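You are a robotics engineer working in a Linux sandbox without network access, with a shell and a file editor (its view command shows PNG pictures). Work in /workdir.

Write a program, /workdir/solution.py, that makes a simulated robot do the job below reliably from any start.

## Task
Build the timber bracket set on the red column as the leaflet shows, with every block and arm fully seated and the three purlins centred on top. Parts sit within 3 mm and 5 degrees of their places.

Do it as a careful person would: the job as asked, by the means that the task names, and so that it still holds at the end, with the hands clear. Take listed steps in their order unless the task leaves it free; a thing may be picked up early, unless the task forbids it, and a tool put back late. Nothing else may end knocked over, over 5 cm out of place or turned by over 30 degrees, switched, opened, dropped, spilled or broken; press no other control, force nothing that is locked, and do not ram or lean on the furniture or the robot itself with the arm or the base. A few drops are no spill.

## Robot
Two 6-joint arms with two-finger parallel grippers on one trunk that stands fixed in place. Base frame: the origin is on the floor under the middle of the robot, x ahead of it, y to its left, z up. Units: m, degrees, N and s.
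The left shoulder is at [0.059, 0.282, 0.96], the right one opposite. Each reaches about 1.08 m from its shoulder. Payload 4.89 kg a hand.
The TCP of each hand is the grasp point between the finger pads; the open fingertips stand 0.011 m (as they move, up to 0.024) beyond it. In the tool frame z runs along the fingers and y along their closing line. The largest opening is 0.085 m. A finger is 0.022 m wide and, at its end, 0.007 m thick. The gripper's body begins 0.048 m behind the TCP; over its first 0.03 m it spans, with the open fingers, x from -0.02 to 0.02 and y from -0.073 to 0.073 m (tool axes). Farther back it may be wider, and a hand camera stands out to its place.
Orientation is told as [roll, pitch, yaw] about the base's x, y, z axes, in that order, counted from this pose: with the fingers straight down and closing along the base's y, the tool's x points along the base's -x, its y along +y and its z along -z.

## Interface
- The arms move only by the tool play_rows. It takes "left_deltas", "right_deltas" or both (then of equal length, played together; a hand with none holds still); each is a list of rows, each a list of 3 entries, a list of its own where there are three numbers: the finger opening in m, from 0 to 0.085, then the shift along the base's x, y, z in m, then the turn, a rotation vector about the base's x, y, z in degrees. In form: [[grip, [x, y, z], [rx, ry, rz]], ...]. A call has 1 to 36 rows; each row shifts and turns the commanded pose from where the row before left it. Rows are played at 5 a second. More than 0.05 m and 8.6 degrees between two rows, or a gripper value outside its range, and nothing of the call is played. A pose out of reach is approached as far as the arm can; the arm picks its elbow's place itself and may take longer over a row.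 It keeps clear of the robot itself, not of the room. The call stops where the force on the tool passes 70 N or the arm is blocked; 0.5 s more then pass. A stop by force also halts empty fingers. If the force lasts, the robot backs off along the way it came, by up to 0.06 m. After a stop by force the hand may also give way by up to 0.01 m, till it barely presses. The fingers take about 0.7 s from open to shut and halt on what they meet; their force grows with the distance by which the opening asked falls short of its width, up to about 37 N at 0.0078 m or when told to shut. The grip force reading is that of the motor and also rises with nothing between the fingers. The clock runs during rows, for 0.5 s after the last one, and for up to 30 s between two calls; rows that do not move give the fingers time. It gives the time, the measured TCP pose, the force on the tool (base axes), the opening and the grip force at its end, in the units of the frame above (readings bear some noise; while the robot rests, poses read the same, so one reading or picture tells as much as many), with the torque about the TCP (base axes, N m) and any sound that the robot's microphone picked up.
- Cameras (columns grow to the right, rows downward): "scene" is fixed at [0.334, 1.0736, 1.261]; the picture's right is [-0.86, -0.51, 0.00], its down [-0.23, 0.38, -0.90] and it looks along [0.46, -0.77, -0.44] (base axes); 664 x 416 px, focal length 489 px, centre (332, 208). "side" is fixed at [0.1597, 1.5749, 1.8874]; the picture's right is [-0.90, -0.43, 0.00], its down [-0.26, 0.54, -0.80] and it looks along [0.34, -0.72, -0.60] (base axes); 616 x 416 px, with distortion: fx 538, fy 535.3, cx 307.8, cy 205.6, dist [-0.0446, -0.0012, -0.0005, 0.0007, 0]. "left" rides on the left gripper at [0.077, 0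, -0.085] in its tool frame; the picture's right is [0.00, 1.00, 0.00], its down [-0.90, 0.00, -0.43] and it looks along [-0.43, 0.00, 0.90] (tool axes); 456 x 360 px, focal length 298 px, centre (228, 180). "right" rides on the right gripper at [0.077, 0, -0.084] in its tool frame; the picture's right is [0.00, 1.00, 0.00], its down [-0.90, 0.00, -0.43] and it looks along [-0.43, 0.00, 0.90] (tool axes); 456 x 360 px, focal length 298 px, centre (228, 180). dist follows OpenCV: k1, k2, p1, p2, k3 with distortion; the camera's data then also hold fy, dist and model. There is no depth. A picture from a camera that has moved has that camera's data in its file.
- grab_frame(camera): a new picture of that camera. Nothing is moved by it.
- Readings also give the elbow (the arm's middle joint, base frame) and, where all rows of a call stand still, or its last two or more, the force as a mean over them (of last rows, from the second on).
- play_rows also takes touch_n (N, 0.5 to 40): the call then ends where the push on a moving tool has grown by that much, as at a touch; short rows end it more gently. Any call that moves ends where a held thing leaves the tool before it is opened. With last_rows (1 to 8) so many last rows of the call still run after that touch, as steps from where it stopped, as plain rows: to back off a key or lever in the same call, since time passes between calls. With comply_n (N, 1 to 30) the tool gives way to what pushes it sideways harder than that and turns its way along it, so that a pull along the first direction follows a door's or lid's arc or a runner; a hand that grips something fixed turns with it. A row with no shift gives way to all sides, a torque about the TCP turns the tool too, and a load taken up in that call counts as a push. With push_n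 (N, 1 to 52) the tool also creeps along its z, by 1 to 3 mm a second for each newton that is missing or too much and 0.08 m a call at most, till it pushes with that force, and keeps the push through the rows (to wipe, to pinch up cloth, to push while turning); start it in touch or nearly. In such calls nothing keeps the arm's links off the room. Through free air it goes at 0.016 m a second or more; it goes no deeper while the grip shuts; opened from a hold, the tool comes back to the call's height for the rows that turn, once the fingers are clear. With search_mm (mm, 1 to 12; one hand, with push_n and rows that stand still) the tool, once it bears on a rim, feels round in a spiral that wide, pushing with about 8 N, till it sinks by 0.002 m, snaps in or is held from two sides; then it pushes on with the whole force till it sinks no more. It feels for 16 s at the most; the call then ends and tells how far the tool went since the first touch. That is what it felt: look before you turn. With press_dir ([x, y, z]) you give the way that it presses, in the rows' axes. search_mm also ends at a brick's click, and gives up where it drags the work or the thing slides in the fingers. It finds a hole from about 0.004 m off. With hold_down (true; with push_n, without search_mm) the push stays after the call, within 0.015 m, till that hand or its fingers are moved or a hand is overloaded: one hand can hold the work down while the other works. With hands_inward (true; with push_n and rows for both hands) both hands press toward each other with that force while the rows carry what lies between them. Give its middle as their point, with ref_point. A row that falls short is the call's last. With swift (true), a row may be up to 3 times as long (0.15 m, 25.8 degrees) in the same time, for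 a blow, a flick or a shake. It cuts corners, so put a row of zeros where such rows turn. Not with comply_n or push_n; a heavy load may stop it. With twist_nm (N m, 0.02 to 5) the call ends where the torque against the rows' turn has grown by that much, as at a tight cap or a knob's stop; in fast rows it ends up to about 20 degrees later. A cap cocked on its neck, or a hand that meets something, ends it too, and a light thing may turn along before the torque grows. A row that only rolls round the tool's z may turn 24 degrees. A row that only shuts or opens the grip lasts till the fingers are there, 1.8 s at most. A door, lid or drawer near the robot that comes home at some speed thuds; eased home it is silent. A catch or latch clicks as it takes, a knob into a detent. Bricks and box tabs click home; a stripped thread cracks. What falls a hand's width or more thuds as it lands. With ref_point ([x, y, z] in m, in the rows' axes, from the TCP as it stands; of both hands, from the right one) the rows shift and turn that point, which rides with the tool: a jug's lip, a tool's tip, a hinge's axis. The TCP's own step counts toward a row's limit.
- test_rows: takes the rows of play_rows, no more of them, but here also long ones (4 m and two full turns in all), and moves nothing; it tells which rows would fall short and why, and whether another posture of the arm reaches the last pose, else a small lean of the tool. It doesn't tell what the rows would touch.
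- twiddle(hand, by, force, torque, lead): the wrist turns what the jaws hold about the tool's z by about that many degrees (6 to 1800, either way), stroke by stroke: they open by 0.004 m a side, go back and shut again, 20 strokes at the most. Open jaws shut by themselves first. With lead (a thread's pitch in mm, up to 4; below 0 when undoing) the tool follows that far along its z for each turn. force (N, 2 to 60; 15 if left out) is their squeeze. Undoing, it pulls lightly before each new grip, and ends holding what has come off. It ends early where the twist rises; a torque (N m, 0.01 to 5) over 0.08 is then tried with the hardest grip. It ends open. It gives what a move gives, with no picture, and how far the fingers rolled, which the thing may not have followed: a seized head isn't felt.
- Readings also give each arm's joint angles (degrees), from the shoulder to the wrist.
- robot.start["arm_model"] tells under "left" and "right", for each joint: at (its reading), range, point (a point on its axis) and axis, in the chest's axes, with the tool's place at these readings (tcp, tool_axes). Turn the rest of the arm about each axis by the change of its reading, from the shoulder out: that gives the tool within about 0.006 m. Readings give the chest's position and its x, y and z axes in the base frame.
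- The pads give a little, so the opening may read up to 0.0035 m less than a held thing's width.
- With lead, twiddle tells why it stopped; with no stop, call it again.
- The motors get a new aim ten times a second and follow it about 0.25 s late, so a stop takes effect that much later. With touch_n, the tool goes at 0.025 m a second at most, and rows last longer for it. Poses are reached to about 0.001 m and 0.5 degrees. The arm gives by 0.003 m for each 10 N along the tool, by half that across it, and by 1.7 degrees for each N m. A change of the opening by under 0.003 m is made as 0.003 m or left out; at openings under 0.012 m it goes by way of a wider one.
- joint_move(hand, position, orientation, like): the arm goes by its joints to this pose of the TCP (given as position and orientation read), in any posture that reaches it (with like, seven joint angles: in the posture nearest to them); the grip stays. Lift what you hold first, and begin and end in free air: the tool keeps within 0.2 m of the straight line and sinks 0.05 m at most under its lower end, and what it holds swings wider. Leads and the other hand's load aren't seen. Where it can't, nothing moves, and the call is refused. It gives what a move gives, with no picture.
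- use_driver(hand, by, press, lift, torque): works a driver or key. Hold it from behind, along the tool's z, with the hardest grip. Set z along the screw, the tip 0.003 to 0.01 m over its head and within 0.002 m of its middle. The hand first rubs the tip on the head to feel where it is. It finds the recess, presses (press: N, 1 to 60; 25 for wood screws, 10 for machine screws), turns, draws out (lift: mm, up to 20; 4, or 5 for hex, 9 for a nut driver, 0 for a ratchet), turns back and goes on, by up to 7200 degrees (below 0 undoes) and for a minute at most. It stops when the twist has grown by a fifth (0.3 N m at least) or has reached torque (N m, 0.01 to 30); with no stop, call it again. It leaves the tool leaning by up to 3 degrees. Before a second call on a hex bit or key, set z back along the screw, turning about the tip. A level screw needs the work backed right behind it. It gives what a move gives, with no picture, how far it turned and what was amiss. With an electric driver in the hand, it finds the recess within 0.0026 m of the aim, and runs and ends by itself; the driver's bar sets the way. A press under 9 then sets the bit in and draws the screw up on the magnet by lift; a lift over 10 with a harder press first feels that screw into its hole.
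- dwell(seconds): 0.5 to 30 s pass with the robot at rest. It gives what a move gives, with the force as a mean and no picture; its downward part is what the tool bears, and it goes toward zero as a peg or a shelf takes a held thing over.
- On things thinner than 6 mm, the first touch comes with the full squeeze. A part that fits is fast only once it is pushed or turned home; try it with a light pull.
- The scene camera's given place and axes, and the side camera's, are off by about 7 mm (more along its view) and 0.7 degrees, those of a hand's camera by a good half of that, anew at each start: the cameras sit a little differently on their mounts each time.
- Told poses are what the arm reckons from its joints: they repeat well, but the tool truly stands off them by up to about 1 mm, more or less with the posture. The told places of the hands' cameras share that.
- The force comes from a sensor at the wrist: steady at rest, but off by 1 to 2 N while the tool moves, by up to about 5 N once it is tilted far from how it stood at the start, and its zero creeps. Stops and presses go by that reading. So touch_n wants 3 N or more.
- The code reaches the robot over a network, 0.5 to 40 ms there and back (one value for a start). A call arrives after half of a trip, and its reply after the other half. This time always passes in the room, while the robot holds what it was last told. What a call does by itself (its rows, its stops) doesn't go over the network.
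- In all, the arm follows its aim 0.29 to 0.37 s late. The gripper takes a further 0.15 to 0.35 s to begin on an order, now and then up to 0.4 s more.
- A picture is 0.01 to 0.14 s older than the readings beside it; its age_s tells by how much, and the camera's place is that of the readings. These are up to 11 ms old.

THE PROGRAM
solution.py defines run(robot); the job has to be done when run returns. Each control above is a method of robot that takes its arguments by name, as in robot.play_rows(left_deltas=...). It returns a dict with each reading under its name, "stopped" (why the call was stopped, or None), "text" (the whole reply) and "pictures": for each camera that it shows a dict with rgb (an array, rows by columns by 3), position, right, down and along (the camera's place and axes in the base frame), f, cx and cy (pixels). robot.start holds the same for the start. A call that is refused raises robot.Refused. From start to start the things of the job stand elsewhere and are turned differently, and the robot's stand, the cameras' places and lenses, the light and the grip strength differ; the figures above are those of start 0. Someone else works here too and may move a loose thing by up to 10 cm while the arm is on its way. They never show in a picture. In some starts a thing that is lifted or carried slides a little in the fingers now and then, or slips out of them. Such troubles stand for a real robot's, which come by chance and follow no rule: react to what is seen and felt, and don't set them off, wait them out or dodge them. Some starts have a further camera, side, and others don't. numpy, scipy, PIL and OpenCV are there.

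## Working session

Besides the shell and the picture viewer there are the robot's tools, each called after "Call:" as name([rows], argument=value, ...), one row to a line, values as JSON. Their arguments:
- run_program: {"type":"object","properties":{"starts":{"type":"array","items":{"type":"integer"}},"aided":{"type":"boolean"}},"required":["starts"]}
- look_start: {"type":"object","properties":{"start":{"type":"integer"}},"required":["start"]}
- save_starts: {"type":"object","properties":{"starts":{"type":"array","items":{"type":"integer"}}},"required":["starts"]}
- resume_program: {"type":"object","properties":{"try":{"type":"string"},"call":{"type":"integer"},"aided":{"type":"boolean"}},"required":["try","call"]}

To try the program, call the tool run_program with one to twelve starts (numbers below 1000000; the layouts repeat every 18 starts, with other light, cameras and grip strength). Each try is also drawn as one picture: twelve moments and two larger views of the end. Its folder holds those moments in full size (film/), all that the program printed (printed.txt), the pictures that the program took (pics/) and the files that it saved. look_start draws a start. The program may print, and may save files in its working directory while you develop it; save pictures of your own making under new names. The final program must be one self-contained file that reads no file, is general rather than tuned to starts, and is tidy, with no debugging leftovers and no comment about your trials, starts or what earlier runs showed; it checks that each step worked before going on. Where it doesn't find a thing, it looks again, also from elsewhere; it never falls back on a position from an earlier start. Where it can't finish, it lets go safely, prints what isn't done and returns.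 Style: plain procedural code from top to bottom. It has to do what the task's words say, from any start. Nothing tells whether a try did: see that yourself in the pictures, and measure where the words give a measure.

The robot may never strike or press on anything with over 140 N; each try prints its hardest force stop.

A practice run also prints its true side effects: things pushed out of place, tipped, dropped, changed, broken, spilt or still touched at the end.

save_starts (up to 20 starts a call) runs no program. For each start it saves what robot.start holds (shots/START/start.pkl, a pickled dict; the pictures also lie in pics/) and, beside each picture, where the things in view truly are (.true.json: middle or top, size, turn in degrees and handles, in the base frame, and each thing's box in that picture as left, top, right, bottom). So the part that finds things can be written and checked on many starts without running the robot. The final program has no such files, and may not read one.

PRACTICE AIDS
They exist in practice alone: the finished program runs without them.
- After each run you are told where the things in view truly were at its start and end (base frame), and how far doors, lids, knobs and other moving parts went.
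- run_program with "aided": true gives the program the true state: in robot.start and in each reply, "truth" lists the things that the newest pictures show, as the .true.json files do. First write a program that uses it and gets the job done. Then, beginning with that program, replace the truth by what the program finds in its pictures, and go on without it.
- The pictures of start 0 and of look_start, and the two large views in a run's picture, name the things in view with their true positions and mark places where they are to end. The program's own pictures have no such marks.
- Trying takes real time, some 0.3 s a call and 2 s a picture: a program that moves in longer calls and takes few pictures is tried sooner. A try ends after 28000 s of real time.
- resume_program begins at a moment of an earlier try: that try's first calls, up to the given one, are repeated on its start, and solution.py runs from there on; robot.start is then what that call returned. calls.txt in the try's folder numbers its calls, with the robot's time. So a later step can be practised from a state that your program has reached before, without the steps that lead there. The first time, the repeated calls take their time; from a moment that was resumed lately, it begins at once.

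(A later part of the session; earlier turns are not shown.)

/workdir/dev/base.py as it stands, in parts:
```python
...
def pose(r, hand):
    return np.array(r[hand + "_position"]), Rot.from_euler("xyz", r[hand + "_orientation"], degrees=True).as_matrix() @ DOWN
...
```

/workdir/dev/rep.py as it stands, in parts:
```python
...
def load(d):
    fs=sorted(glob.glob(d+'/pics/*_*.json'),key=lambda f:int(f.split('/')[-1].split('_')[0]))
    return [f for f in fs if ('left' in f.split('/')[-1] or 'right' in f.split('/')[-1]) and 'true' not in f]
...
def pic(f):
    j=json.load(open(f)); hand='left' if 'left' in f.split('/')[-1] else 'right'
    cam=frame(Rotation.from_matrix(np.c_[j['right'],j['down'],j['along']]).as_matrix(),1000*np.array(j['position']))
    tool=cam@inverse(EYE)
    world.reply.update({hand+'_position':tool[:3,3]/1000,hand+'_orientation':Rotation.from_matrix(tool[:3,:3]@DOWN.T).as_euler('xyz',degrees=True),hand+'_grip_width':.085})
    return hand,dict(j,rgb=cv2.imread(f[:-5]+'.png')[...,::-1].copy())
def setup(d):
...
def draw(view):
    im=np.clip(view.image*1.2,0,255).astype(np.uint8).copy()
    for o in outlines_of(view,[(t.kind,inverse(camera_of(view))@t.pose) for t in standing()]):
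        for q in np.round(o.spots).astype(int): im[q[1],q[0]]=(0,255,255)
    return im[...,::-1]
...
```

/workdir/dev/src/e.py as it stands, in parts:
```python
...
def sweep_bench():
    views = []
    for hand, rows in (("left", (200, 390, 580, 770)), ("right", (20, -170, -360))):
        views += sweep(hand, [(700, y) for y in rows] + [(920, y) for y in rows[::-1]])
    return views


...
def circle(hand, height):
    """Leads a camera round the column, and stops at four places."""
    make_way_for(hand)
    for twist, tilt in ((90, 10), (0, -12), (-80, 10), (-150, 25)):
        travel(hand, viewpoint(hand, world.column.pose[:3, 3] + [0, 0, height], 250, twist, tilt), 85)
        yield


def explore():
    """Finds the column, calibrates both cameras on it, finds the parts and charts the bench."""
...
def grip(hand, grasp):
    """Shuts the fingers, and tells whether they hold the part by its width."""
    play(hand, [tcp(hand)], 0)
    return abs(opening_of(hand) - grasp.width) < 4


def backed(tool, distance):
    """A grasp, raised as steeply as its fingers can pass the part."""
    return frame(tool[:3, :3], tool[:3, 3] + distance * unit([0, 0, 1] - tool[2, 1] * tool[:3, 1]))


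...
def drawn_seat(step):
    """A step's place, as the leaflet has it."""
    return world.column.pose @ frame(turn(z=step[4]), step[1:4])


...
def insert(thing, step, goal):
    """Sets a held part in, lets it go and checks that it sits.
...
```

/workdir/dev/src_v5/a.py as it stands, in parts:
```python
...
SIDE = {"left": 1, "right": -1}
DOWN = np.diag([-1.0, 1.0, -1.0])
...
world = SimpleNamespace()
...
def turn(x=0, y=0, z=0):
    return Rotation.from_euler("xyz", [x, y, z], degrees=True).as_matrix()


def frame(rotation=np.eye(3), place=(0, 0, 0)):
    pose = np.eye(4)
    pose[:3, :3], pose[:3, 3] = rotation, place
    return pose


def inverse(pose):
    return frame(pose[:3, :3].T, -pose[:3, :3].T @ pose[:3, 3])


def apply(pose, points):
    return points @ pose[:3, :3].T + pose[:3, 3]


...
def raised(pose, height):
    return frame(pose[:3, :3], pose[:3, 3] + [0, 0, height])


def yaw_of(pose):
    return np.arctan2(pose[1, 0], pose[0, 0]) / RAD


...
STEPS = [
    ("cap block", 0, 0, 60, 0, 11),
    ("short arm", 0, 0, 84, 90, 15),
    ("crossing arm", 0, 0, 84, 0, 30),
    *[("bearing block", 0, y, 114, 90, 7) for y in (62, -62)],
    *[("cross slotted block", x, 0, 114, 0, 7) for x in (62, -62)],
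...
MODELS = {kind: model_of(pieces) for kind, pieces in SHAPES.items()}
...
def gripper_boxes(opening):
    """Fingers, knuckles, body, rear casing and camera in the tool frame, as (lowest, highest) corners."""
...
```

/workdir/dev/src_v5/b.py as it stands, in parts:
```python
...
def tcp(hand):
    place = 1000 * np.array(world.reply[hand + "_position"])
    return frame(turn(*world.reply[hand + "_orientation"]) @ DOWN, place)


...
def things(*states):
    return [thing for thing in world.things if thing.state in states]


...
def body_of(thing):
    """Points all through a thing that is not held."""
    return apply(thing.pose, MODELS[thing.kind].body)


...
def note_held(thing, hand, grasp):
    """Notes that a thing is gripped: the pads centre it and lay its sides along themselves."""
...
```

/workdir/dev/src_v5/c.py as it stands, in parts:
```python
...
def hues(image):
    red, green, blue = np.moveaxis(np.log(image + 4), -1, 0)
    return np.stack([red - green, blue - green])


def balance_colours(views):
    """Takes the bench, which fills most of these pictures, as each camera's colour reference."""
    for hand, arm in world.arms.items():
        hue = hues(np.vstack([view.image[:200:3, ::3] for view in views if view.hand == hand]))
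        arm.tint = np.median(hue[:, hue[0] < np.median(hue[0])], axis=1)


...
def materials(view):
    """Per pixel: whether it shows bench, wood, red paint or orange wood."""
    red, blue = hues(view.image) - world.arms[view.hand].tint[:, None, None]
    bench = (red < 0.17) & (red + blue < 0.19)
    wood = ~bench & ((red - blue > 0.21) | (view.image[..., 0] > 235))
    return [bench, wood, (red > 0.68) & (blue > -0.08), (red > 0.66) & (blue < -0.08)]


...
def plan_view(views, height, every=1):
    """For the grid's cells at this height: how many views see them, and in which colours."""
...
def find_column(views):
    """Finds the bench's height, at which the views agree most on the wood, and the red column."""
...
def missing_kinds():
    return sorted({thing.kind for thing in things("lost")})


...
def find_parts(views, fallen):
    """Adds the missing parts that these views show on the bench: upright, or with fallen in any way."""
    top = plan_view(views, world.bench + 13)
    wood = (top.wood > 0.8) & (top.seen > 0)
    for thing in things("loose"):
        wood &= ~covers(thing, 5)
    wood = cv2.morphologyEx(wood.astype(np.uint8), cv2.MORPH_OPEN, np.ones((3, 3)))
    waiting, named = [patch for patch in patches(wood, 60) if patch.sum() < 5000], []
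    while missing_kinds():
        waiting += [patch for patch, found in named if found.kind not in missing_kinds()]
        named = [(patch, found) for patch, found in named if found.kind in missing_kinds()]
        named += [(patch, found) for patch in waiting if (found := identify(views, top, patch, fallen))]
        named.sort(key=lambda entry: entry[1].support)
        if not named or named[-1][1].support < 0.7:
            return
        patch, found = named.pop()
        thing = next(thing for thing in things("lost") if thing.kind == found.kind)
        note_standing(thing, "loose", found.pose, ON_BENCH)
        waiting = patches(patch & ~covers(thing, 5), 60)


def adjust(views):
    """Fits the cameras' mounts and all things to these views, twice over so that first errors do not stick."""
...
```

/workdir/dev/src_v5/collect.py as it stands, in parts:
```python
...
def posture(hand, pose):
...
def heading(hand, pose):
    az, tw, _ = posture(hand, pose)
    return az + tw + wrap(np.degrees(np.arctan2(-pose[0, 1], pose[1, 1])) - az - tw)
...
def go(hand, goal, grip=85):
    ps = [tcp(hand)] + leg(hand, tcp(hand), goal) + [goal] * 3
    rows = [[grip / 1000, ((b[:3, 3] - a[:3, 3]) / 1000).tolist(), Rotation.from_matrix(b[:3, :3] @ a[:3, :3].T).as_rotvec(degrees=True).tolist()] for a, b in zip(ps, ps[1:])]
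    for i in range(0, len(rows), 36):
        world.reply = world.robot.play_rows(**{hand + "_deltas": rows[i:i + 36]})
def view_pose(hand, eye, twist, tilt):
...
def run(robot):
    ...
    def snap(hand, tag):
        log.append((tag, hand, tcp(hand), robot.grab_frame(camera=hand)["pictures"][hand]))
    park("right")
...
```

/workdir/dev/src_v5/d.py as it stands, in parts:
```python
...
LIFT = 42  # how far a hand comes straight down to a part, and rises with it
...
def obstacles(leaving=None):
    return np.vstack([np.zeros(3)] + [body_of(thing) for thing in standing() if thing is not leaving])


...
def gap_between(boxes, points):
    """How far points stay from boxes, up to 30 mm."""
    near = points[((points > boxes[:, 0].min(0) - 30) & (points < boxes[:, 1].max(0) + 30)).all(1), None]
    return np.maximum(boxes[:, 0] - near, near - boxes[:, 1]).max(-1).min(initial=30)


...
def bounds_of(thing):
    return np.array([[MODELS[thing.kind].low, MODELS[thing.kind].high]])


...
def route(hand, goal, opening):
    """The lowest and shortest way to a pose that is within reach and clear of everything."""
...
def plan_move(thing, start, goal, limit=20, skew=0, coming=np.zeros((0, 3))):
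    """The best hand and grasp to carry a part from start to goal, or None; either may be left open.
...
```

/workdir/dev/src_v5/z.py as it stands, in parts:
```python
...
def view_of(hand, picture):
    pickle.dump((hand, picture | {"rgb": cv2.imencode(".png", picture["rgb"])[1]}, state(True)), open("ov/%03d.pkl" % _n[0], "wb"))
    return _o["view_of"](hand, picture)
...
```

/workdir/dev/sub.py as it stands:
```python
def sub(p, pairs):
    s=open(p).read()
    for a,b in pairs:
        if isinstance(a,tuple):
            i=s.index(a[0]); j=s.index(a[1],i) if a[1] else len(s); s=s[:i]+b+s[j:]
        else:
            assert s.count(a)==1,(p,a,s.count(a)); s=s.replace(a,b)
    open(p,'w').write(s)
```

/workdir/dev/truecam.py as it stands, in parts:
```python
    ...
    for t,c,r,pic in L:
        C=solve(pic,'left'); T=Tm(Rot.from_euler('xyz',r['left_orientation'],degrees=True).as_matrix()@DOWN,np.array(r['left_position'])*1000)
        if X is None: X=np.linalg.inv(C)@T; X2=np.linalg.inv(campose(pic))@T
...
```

View /workdir/dev/a.png

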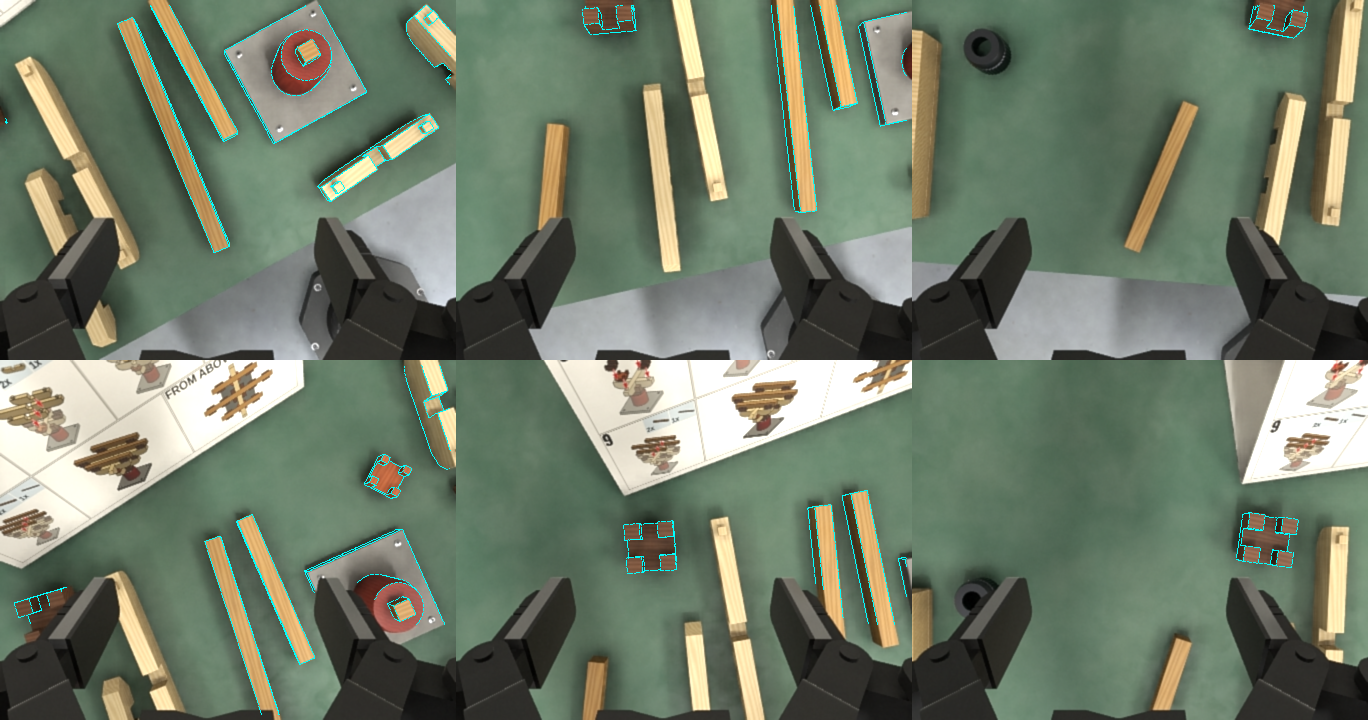

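View /workdir/runs/027_start133/film.png

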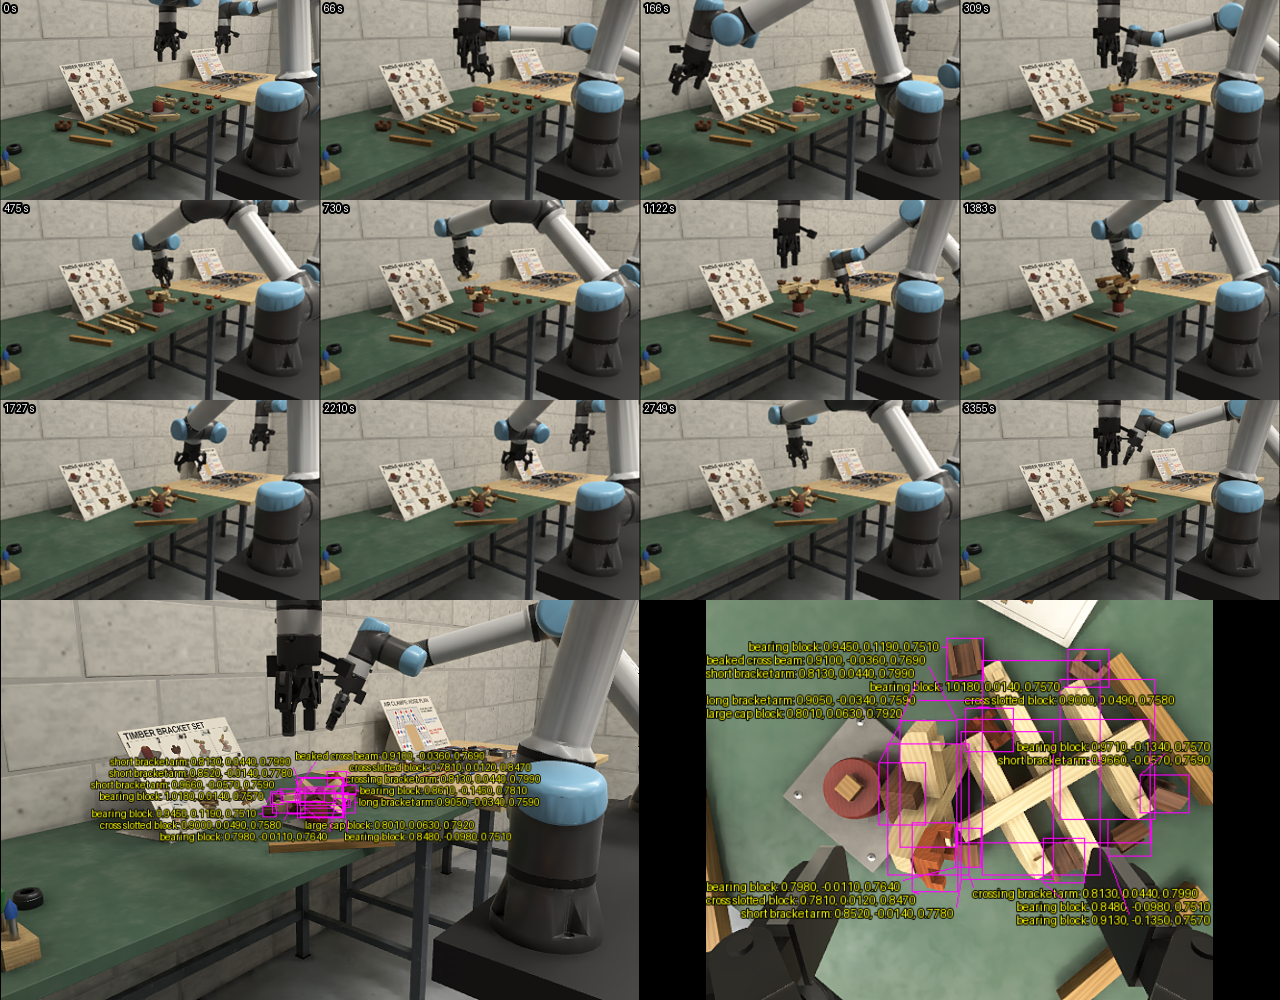

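```bash
cd /workdir; export OMP_NUM_THREADS=1 OPENBLAS_NUM_THREADS=1; cat > dev/r2.py <<'E'
from rep import *
fs=setup(sys.argv[1])
ov=sweep_bench(); balance_colours(ov); print({h:a.tint for h,a in world.arms.items()})
find_column(ov); adjust(ov); print(world.bench)
top=plan_view(ov,world.bench+13)
im=np.dstack([top.wood>0.8,top.wood,top.orange])[:260,250:650]*255
t=[np.hstack([np.clip(ov[i].image,0,255)[...,::-1],np.dstack(materials(ov[i])[:2]+[materials(ov[i])[3]])*255]) for i in (1,2)]
a=np.vstack(t); b=np.zeros((720,800,3)); b[:520]=cv2.resize(np.uint8(im),None,fx=2,fy=2,interpolation=0)
cv2.imwrite('/workdir/dev/a.png',np.uint8(np.hstack([a,b])))
v=ov[1]; h=hues(v.image)-world.arms['left'].tint[:,None,None]
for n,(x,y) in dict(beam=(205,170),long=(250,130),lp=(340,100),sp=(97,170),bench=(150,150)).items(): print(n,v.image[y,x],h[:,y,x])
E
cd dev; python3 r2.py ../runs/027_start138; cd ..; python3 - <<'E'
import cv2,glob,numpy as np
fs=sorted(glob.glob('runs/027_start133/pics/*_left.png'),key=lambda f:int(f.split('/')[-1].split('_')[0]))
fs=[f for f in fs if 960<int(f.split('/')[-1].split('_')[0])<1096]
print([f.split('/')[-1][:-9] for f in fs])
pick=fs[-28:][::1]
t=[]
for f in pick:
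    im=cv2.resize(cv2.imread(f),(274,216),interpolation=cv2.INTER_AREA); cv2.putText(im,f.split('/')[-1][:-9],(3,16),0,.55,(0,255,255),2); t.append(im)
cv2.imwrite('dev/b.png',np.vstack([np.hstack(t[i:i+7]) for i in range(0,28,7)]))
E
sed -n '950,1026p' runs/027_start133/calls.txt | sed 's/play_rows/P/;s/grab_frame/G/;s/ s / /' | tr '\n' ';'
```

```text
{'left': array([-0.23, -0.19], dtype=float32), 'right': array([-0.19, -0.23], dtype=float32)}
738.1662347777607
beam [189.89 167.22 122.53] [ 0.35 -0.11]
long [225.64 201.39 151.57] [ 0.34 -0.09]
lp [196.26 152.26  90.82] [ 0.47 -0.31]
sp [167.64 127.98  76.95] [ 0.49 -0.3 ]
bench [71.   91.14 74.  ] [-0.01 -0.01]
['961', '963', '965', '967', '969', '971', '974', '976', '978', '980', '982', '984', '986', '988', '990', '992', '994', '996', '998', '1000', '1003', '1005', '1007', '1009', '1011', '1013', '1015', '1017', '1019', '1021', '1023', '1025', '1027', '1029', '1033', '1035', '1042', '1045', '1047', '1049', '1051', '1053', '1055', '1057', '1059', '1061', '1063', '1065', '1067', '1069', '1071', '1073', '1075', '1077', '1081', '1083', '1085', '1087', '1089', '1092', '1094']
950 1487.5 G;951 1489.4 P;952 1489.4 G;953 1491.4 P;954 1491.4 G;955 1493.5 P;956 1493.5 G;957 1495.5 P;958 1495.5 G;959 1497.4 P;960 1497.4 G;961 1499.4 P;962 1499.4 G;963 1501.3 P;964 1501.3 G;965 1503.3 P;966 1503.3 G;967 1505.3 P;968 1505.3 G;969 1507.2 P;970 1507.2 G;971 1509.2 P;972 1509.2 G;973 1511.2 P;974 1511.2 G;975 1512.7 P;976 1512.7 G;977 1514.7 P;978 1516.5 P;979 1517.9 P;980 1517.9 G;981 1524.5 P;982 1524.5 G;983 1526.0 P;984 1528.6 P;985 1530.6 P;986 1532.0 P;987 1537.0 P;988 1537.0 G;989 1540.6 P;990 1542.5 P;991 1542.5 G;992 1545.6 P;993 1545.6 G;994 1548.8 P;995 1548.8 G;996 1552.0 P;997 1552.0 G;998 1555.1 P;999 1555.1 G;1000 1558.2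 P;1001 1558.2 G;1002 1561.5 P;1003 1561.6 G;1004 1564.8 P;1005 1564.8 G;1006 1567.9 P;1007 1567.9 G;1008 1571.1 P;1009 1571.1 G;1010 1574.2 P;1011 1574.2 G;1012 1577.1 P;1013 1577.1 G;1014 1579.9 P;1015 1579.9 G;1016 1583.0 P;1017 1583.0 G;1018 1586.2 P;1019 1586.2 G;1020 1589.2 P;1021 1589.2 G;1022 1592.0 P;1023 1592.0 G;1024 1595.1 P;1025 1596.9 P;1026 1598.3 P;
```

View /workdir/dev/a.png

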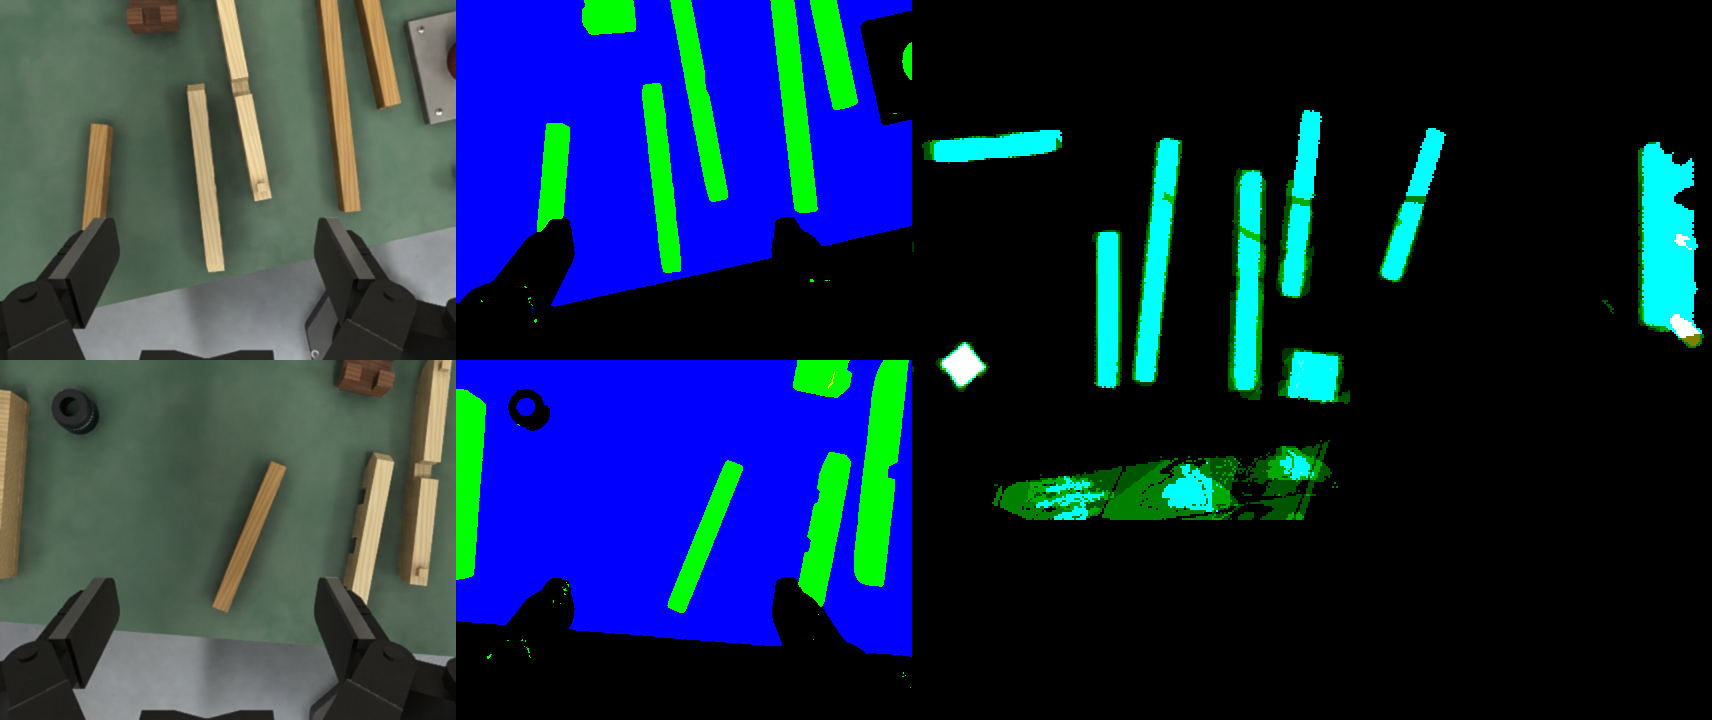

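View /workdir/dev/b.png

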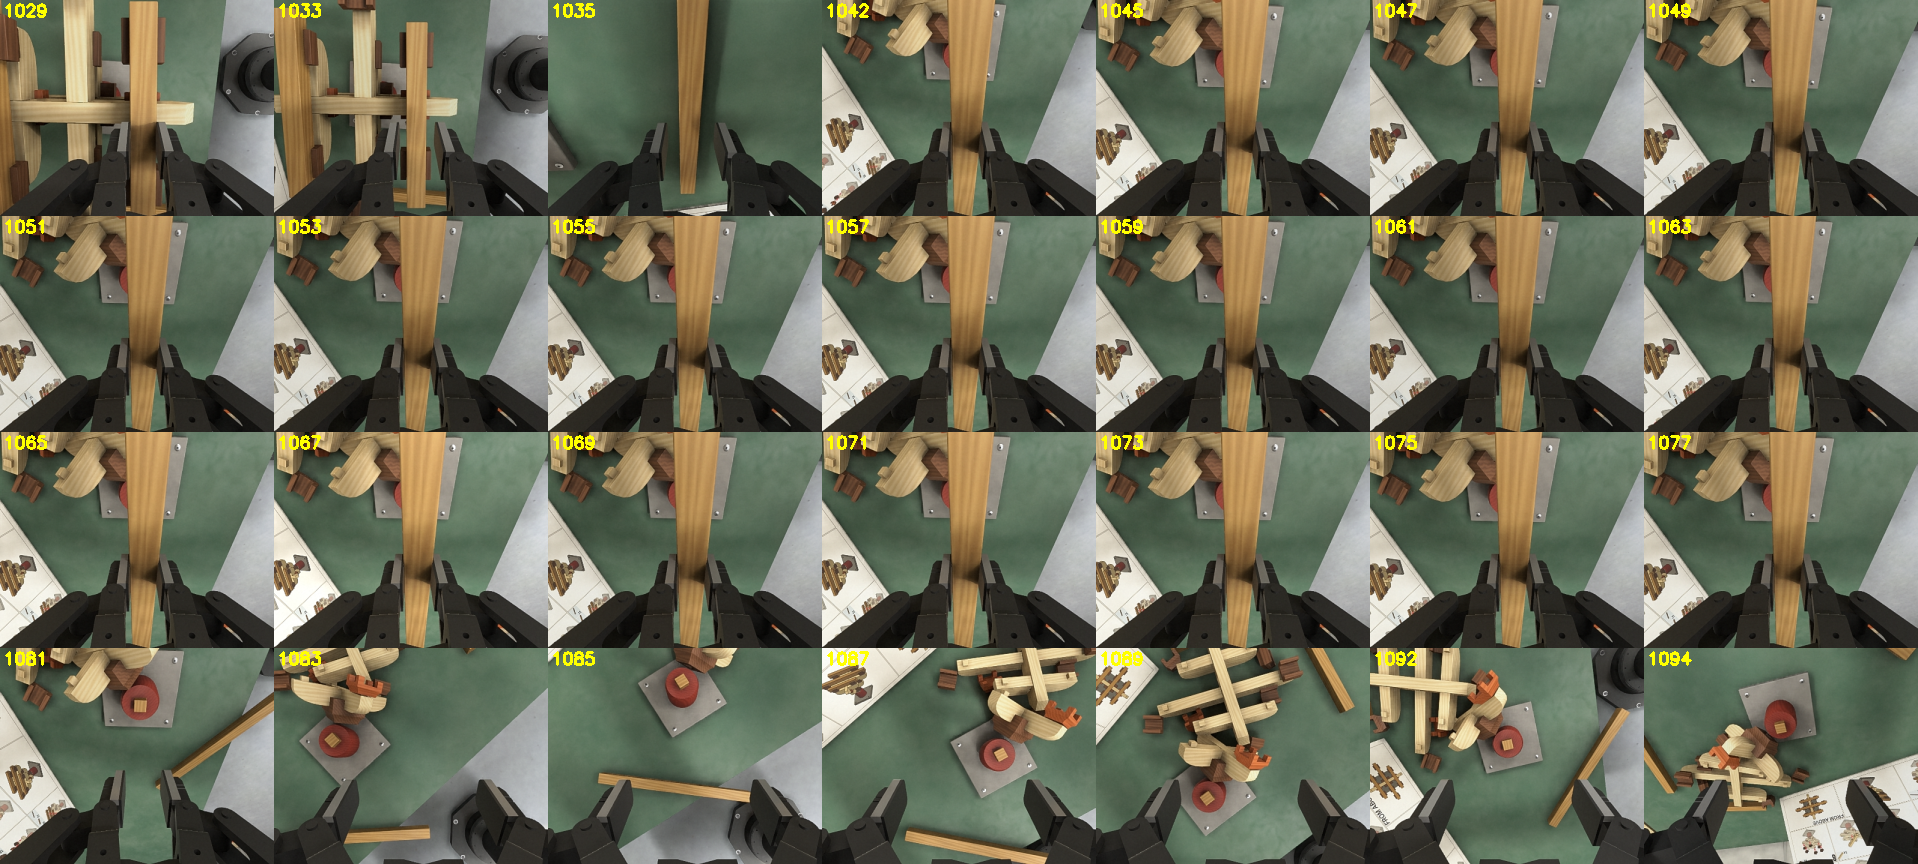

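```bash
cd /workdir/dev; export OMP_NUM_THREADS=1 OPENBLAS_NUM_THREADS=1; cat > /tmp/ed.py <<'E'
from sub import sub
sub('src/c.py',[("""    wood = (top.wood > 0.8) & (top.seen > 0)
""","""    wood = (top.wood > 0.8) & (top.seen > 0)
    seams = cv2.morphologyEx(wood.astype(np.uint8), cv2.MORPH_CLOSE, np.ones((5, 5))) > 0
    wood |= seams & (top.wood > 0.3) & (top.bench == 0)  # where one view shows the rim of the hand instead
""")])
E
PYTHONPATH=. python3 /tmp/ed.py; (python3 rep.py ../runs/027_start138 | grep -v guess > /tmp/o138.txt) & cat > r3.py <<'E'
from rep import *
d='../runs/027_start133'
fs=setup(d); explore()
print('column',world.column.pose[:3,3],missing_kinds())
left=list(things('loose'))
for s in STEPS[:-1]:
    t=next(t for t in left if t.kind==s[0]); left=[u for u in left if u is not t]; t.state,t.step,t.pose='built',s,drawn_seat(s)
lp=left[0]; print('purlin',lp.pose[:3,3],yaw_of(lp.pose))
for n in (1035,1042,1033):
    pic(f'{d}/pics/{n}_left.json'); print(n,tcp('left')[:3,3],world.reply['left_orientation'],posture('left',tcp('left')).twist)
world.reply['left_grip_width']=.027
plan=plan_move(lp,lp.pose,drawn_seat(STEPS[-1])); print(plan.hand,plan.cost,plan.opening)
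tool=lp.pose@plan.grip@plan.grasp.tool
def show(r,load):
    pts=obstacles(lp) ; built=np.vstack([body_of(t) for t in things('built')])
    for p in r:
        a=posture('left',p); 
        print(p[:3,3].round(),'head %.0f'%heading('left',p),'grip %.0f'%gap_between(gripper_boxes(30),apply(inverse(p),built)),'arm %.0f'%(cdist(a.points,built).min()-60),
          'load %.0f'%gap_between(bounds_of(lp),apply(inverse(p@lp.pose),built)) if load else '','str %.0f tw %.0f'%(a.stretch,a.twist))
def put(p): world.reply.update(left_position=p[:3,3]/1000,left_orientation=Rotation.from_matrix(p[:3,:3]@DOWN.T).as_euler('xyz',degrees=True))
show(route('left',backed(tool,LIFT),plan.opening),False); print('grasp'); show([tool],False)
put(tool); lp.pose=lp.pose@plan.grip; note_held(lp,'left',plan.grasp); put(raised(tool,LIFT)); show([raised(tool,LIFT)],True); print('bring')
show(route('left',raised(plan.goal,42)@inverse(lp.pose),0),True)
E
timeout 200 python3 r3.py; wait; cat /tmp/o138.txt
```

```text
column [770.67 109.67 739.39] []
purlin [737.74 321.74 739.39] 178.2818899905862
1035 [733.03 320.81 810.58] [  1.18 -11.69  -1.76] -4.4853507879596535
1042 [771.14 104.94 982.65] [  0.13 -11.5   91.9 ] 109.69386590520493
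1033 [708.42 124.52 993.27] [ 0.18 17.01 93.18] 101.57877746092663
left 0.42462246726627156 36
[711. 141. 992.] head 85 grip 29 arm 165  str 635 tw 92
[715. 157. 991.] head 77 grip 28 arm 164  str 643 tw 82
[718. 174. 990.] head 69 grip 28 arm 164  str 653 tw 72
[721. 190. 989.] head 62 grip 29 arm 166  str 663 tw 63
[724. 207. 988.] head 54 grip 30 arm 168  str 673 tw 54
[727. 223. 987.] head 46 grip 30 arm 171  str 682 tw 45
[730. 239. 986.] head 38 grip 30 arm 171  str 691 tw 37
[733. 256. 985.] head 30 grip 30 arm 171  str 699 tw 28
[736. 272. 984.] head 22 grip 30 arm 172  str 706 tw 20
[739. 289. 983.] head 14 grip 30 arm 173  str 711 tw 12
[742. 305. 982.] head 6 grip 30 arm 174  str 715 tw 4
[745. 322. 981.] head -2 grip 30 arm 176  str 718 tw -4
[745. 322. 981.] head -2 grip 30 arm 176  str 718 tw -4
[745. 322. 938.] head -2 grip 30 arm 136  str 702 tw -4
[745. 322. 896.] head -2 grip 12 arm 98  str 689 tw -4
[745. 322. 853.] head -2 grip 12 arm 62  str 678 tw -4
[745. 322. 811.] head -2 grip 12 arm 32  str 669 tw -4
[745. 322. 811.] head -2 grip 12 arm 32  str 669 tw -4
grasp
[745. 322. 769.] head -2 grip 14 arm 15  str 664 tw -4
[745. 322. 811.] head -2 grip 12 arm 32 load 30 str 669 tw -4
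bring
[745. 322. 853.] head -2 grip 12 arm 62 load 30 str 678 tw -4
[745. 322. 896.] head -2 grip 12 arm 98 load 30 str 689 tw -4
[745. 322. 938.] head -2 grip 30 arm 136 load 30 str 702 tw -4
[745. 322. 981.] head -2 grip 30 arm 176 load 30 str 718 tw -4
[745. 322. 981.] head -2 grip 30 arm 176 load 30 str 718 tw -4
[747. 304. 981.] head 6 grip 30 arm 173 load 30 str 720 tw 4
[749. 287. 981.] head 14 grip 29 arm 171 load 30 str 721 tw 12
[751. 270. 981.] head 21 grip 29 arm 169 load 30 str 721 tw 19
[754. 253. 982.] head 29 grip 29 arm 168 load 21 str 719 tw 27
[756. 236. 982.] head 37 grip 30 arm 165 load 21 str 716 tw 36
[758. 219. 982.] head 44 grip 30 arm 162 load 21 str 712 tw 44
[760. 202. 982.] head 52 grip 30 arm 160 load 21 str 707 tw 52
[762. 185. 982.] head 59 grip 28 arm 159 load 21 str 702 tw 61
[764. 168. 983.] head 67 grip 27 arm 158 load 21 str 697 tw 70
[766. 151. 983.] head 75 grip 27 arm 159 load 22 str 691 tw 79
[769. 134. 983.] head 82 grip 28 arm 160 load 24 str 686 tw 88
[771. 117. 983.] head 90 grip 29 arm 162 load 30 str 682 tw 98
[771. 117. 983.] head 90 grip 29 arm 162 load 30 str 682 tw 98
find_parts False ['beam', 'bearing block', 'cap block', 'cross slotted block', 'crossing arm', 'long arm', 'long purlin', 'short arm', 'short purlin']
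 -> missing []
find_parts True []
 -> missing []
cap block loose [916.1  425.06 740.37] -98
long arm loose [797.28 343.96 740.37] 178
beam loose [702.04 409.05 740.37] 174
short purlin loose [703.27 549.02 740.37] 162
short purlin loose [833.64 167.96 740.37] -0
long purlin loose [772.47 228.73 740.37] 174
```

```bash
cd /workdir/dev; export OMP_NUM_THREADS=1 OPENBLAS_NUM_THREADS=1; cat > r4.py <<'E'
from rep import *
import pickle
d='../runs/027_start133'
world.reply={}
pic(f'{d}/pics/1035_left.json'); t=tcp('left'); t[2,3]-=42
col=frame(place=(770,110,739.5))
built=np.vstack([apply(col@frame(turn(z=s[4]),s[1:4]),MODELS[s[0]].body) for s in STEPS[:-1]])
a=posture('left',t); D=cdist(a.points,built)
for p,dd in zip(a.points,D): print(p.round(),'%.0f'%dd.min(),built[dd.argmin()].round())
print('grip',gap_between(gripper_boxes(36),apply(inverse(t),built)))
E
python3 r4.py; python3 - <<'E'
import pickle,glob,numpy as np,cv2,json
from scipy.spatial.transform import Rotation
import sys; sys.path.insert(0,'.')
from rep import *
tiles=[]
for n in (0,1,2,3,4,5,6,7):
    s=pickle.load(open(f'../shots/{n}/start.pkl','rb')); world.reply=s
    for cam in ('scene','side'):
        p=s['pictures'].get(cam)
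        if p is None: continue
        R=np.c_[p['right'],p['down'],p['along']]; 
        for h in SIDE:
            P=(posture(h,tcp(h)).points-1000*np.array(p['position']))@R; uv=p['f']*P[:,:2]/P[:,2:]+[p['cx'],p['cy']]
            if (P[:4,2]>100).all() and (uv[:4]>25).all() and (uv[:4]<np.array(p['rgb'].shape[1::-1])-25).all():
                im=cv2.resize(p['rgb'][...,::-1],None,fx=2,fy=2)
                for q,z in zip(uv,P[:,2]):
                    if z>100: cv2.circle(im,tuple(int(2*k) for k in q),int(2*60*p['f']/z),(0,255,255),1)
                c=(2*uv[:4].mean(0)).astype(int); im=cv2.copyMakeBorder(im,220,220,220,220,0)
                tiles.append(im[c[1]:c[1]+440,c[0]:c[0]+440])
print(len(tiles))
f=cv2.imread(glob.glob('../runs/027_start133/film/07*')[0]); tiles=[cv2.resize(f[20:280,200:460],(440,440))]+tiles[:7]; tiles+=[tiles[0]*0]*(8-len(tiles))
cv2.imwrite('a.png',np.vstack([np.hstack(tiles[:4]),np.hstack(tiles[4:])]))
E
```

```text
[698. 318. 937.] 92 [753. 247. 920.]
[ 684.  317. 1006.] 130 [753. 247. 920.]
[586. 313. 985.] 164 [698. 205. 932.]
[580. 446. 985.] 271 [753. 247. 920.]
[ 530.  443. 1046.] 313 [698. 205. 932.]
[ 480.  441. 1106.] 366 [698. 205. 932.]
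[ 430.  438. 1167.] 426 [698. 205. 932.]
[ 380.  436. 1227.] 492 [698. 205. 932.]
[ 330.  433. 1288.] 561 [698. 205. 932.]
grip 27.920608964191047
6
```

View /workdir/dev/a.png

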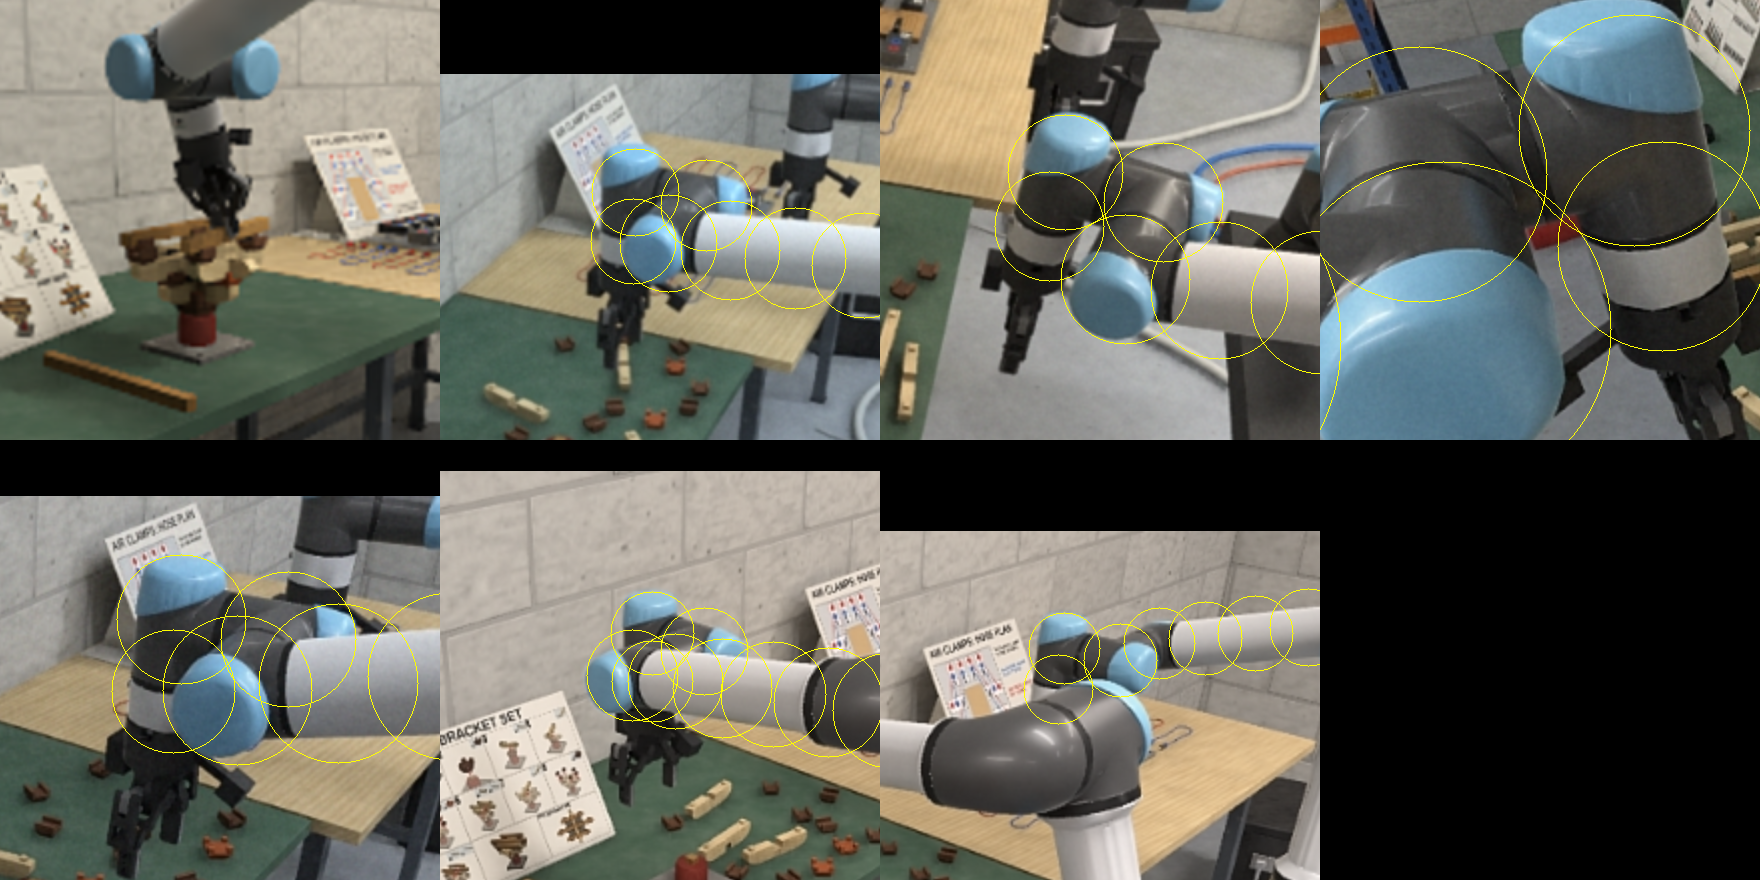

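```bash
cd /workdir/dev; export OMP_NUM_THREADS=1 OPENBLAS_NUM_THREADS=1; cat > r5.py <<'E'
from rep import *
d='../runs/027_start133'
world.reply={}
for n in (1035,1042,1045,1047,1051,1075,1077):
    pic(f'{d}/pics/{n}_left.json'); print(n,tcp('left')[:3,3],world.reply['left_orientation'])
cv2.imwrite('a.png',np.hstack([cv2.imread(f'{d}/pics/{n}_left.png') for n in (1033,1035,1042,1077)]))
fs=setup(d); explore()
left=list(things('loose'))
for s in STEPS[:-1]:
    t=next(t for t in left if t.kind==s[0]); left=[u for u in left if u is not t]; t.state,t.step,t.pose='built',s,drawn_seat(s)
lp=left[0]; built=np.vstack([body_of(t) for t in things('built')])
def put(p): world.reply.update(left_position=p[:3,3]/1000,left_orientation=Rotation.from_matrix(p[:3,:3]@DOWN.T).as_euler('xyz',degrees=True))
def show(r,load):
    for p in r:
        L=apply(inverse(p@lp.pose),built)
        print(p[:3,3].round(),'head %.0f'%heading('left',p),'grip %.0f'%gap_between(gripper_boxes(30),apply(inverse(p),built)),'load %.0f'%gap_between(bounds_of(lp),L) if load else '')
pic(f'{d}/pics/1042_left.json'); end=tcp('left'); pic(f'{d}/pics/1035_left.json'); pre=tcp('left'); pic(f'{d}/pics/1033_left.json')
show(route('left',pre,36),False)
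lp.pose=inverse(raised(pre,-42))@lp.pose; lp.state,lp.hand='held','left'; world.arms['left'].held=lp; put(pre); print('bring')
show(route('left',end,0),True)
E
timeout 200 python3 r5.py
```

```text
1035 [733.03 320.81 810.58] [  1.18 -11.69  -1.76]
1042 [771.14 104.94 982.65] [  0.13 -11.5   91.9 ]
1045 [771.11 105.06 952.64] [  0.4  -11.68  91.49]
1047 [771.19 105.36 952.83] [  0.01 -11.92  91.48]
1051 [770.83 105.32 952.93] [  0.24 -11.55  91.56]
1075 [770.37 105.33 942.67] [  0.27 -12.07  91.5 ]
1077 [770.37 105.33 942.68] [  0.27 -12.07  91.5 ]
[710. 140. 992.] head 86 grip 30 
[712. 155. 991.] head 79 grip 30 
[714. 170. 990.] head 71 grip 30 
[716. 185. 989.] head 64 grip 30 
[718. 200. 988.] head 57 grip 30 
[720. 215. 987.] head 49 grip 30 
[722. 230. 986.] head 42 grip 30 
[724. 245. 985.] head 35 grip 30 
[725. 260. 984.] head 28 grip 28 
[727. 276. 984.] head 20 grip 30 
[729. 291. 983.] head 13 grip 30 
[731. 306. 982.] head 6 grip 30 
[733. 321. 981.] head -2 grip 30 
[733. 321. 981.] head -2 grip 30 
[733. 321. 938.] head -2 grip 30 
[733. 321. 896.] head -2 grip 22 
[733. 321. 853.] head -2 grip 13 
[733. 321. 811.] head -2 grip 22 
[733. 321. 811.] head -2 grip 22 
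bring
[733. 321. 853.] head -2 grip 13 load 30
[733. 321. 896.] head -2 grip 22 load 30
[733. 321. 938.] head -2 grip 30 load 30
[733. 321. 981.] head -2 grip 30 load 30
[733. 321. 981.] head -2 grip 30 load 30
[736. 303. 981.] head 6 grip 30 load 30
[739. 285. 981.] head 14 grip 30 load 30
[743. 267. 981.] head 22 grip 30 load 30
[746. 249. 981.] head 30 grip 30 load 21
[749. 231. 981.] head 37 grip 30 load 21
[752. 213. 982.] head 45 grip 28 load 21
[755. 195. 982.] head 53 grip 23 load 21
[758. 177. 982.] head 61 grip 23 load 21
[762. 159. 982.] head 69 grip 23 load 21
[765. 141. 982.] head 76 grip 23 load 21
[768. 123. 982.] head 84 grip 24 load 27
[771. 105. 983.] head 92 grip 28 load 30
[771. 105. 983.] head 92 grip 28 load 30
```

View /workdir/dev/a.png

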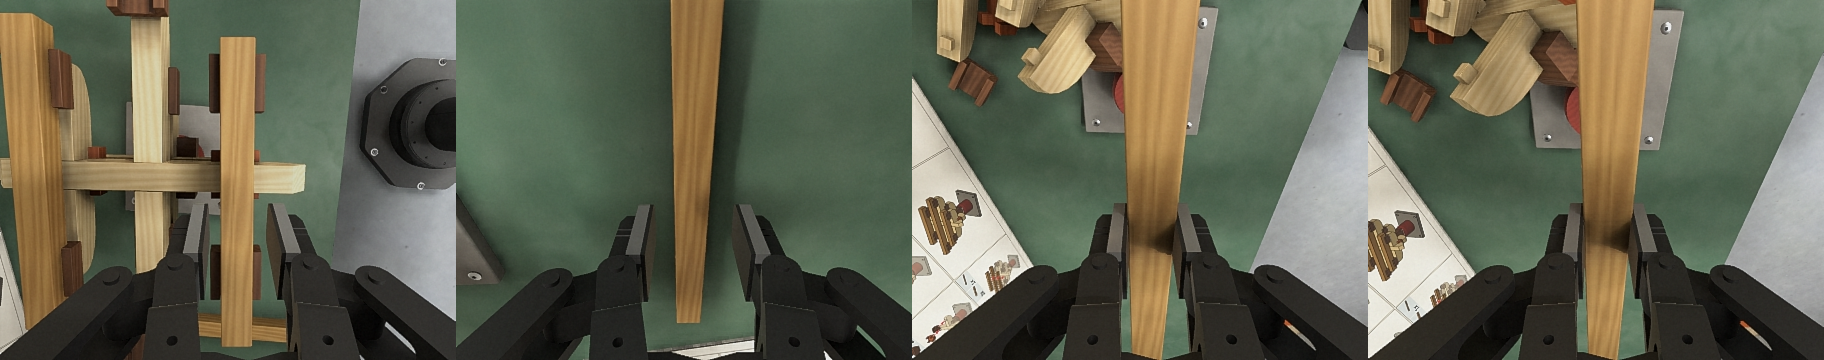

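```bash
cd /workdir/dev; export OMP_NUM_THREADS=1 OPENBLAS_NUM_THREADS=1; cat > r6.py <<'E'
from rep import *
d='../runs/027_start133'
fs=setup(d); explore()
left=list(things('loose'))
for s in STEPS[:-1]:
    t=next(t for t in left if t.kind==s[0]); left=[u for u in left if u is not t]; t.state,t.step,t.pose='built',s,drawn_seat(s)
num=lambda f:int(f.split('/')[-1].split('_')[0])
sel=[f for f in fs if 770<num(f)<1034]; out=[]
for f in sel:
    h,_=pic(f); out.append('%d%s:%s'%(num(f),h[0],','.join('%.0f'%x for x in tcp(h)[:3,3])))
print(' '.join(out))
idx=[0,len(sel)//7,2*len(sel)//7,3*len(sel)//7,4*len(sel)//7,5*len(sel)//7,len(sel)-2,len(sel)-1]; t=[]
for i in idx:
    im=draw(view_of(*pic(sel[i]))).copy(); cv2.putText(im,str(num(sel[i])),(3,16),0,.55,(0,255,255),2); t.append(im)
cv2.imwrite('a.png',np.vstack([np.hstack(t[:4]),np.hstack(t[4:])]))
E
timeout 100 python3 r6.py
```

```text
771r:618,-326,814 777r:769,-12,970 780r:769,-14,941 782r:770,-14,942 784r:770,-14,942 786r:769,-14,937 788r:770,-13,934 790r:771,-13,934 794r:770,-13,976 798l:831,499,811 804l:832,117,982 807l:832,118,953 809l:832,118,953 811l:832,118,953 813l:832,118,953 815l:832,118,954 817l:832,118,953 819l:832,118,954 821l:832,117,954 823l:832,118,954 825l:832,118,953 827l:832,117,954 829l:832,117,948 831l:832,117,943 833l:832,118,943 837l:832,118,984 839l:708,591,813 846l:707,118,983 849l:708,119,952 851l:708,119,953 853l:708,119,952 855l:708,118,953 857l:708,119,952 859l:708,119,953 861l:708,119,947 863l:708,118,942 865l:708,118,980 868l:708,119,952 870l:708,119,952 872l:709,119,953 874l:708,119,952 876l:708,119,952 878l:708,119,952 880l:708,119,947 882l:708,119,943 884l:708,119,981 887l:708,120,952 889l:709,119,952 891l:708,120,953 893l:709,119,953 895l:709,119,946 897l:709,119,942 899l:709,119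,981 903l:709,119,952 905l:708,119,953 907l:708,120,952 909l:708,119,952 911l:709,119,952 913l:708,119,952 915l:708,119,953 917l:709,120,952 919l:708,120,952 921l:709,120,947 923l:708,120,942 925l:709,120,981 928l:708,119,952 930l:709,119,953 932l:709,119,953 934l:709,120,953 936l:708,119,952 938l:708,120,952 940l:709,120,952 942l:709,120,947 944l:709,120,943 946l:708,120,982 949l:708,121,951 951l:708,121,952 953l:707,120,952 955l:708,120,952 957l:707,121,952 959l:707,121,952 961l:707,121,952 963l:707,122,952 965l:707,121,952 967l:707,122,952 969l:707,122,952 971l:707,122,951 974l:706,122,952 976l:706,123,952 978l:706,124,952 980l:706,123,952 982l:706,123,952 984l:706,124,951 986l:707,124,951 988l:706,124,952 990l:706,124,952 992l:706,125,951 994l:706,125,952 996l:706,125,946 998l:705,126,942 1000l:705,126,980 1003l:706,126,951 1005l:707,126,952 1007l:706,127,952 1009l:707,124,961 1011l:707,125,962 1013l:708,124,962 1015l:707,124,962 1017l:708,124,962 1019l:708,124,963 1021l:707,125,963 1023l:707,125,963 1025l:707,125,957 1027l:707,125,952 1029l:708,124,952 1033l:708,125,993
```

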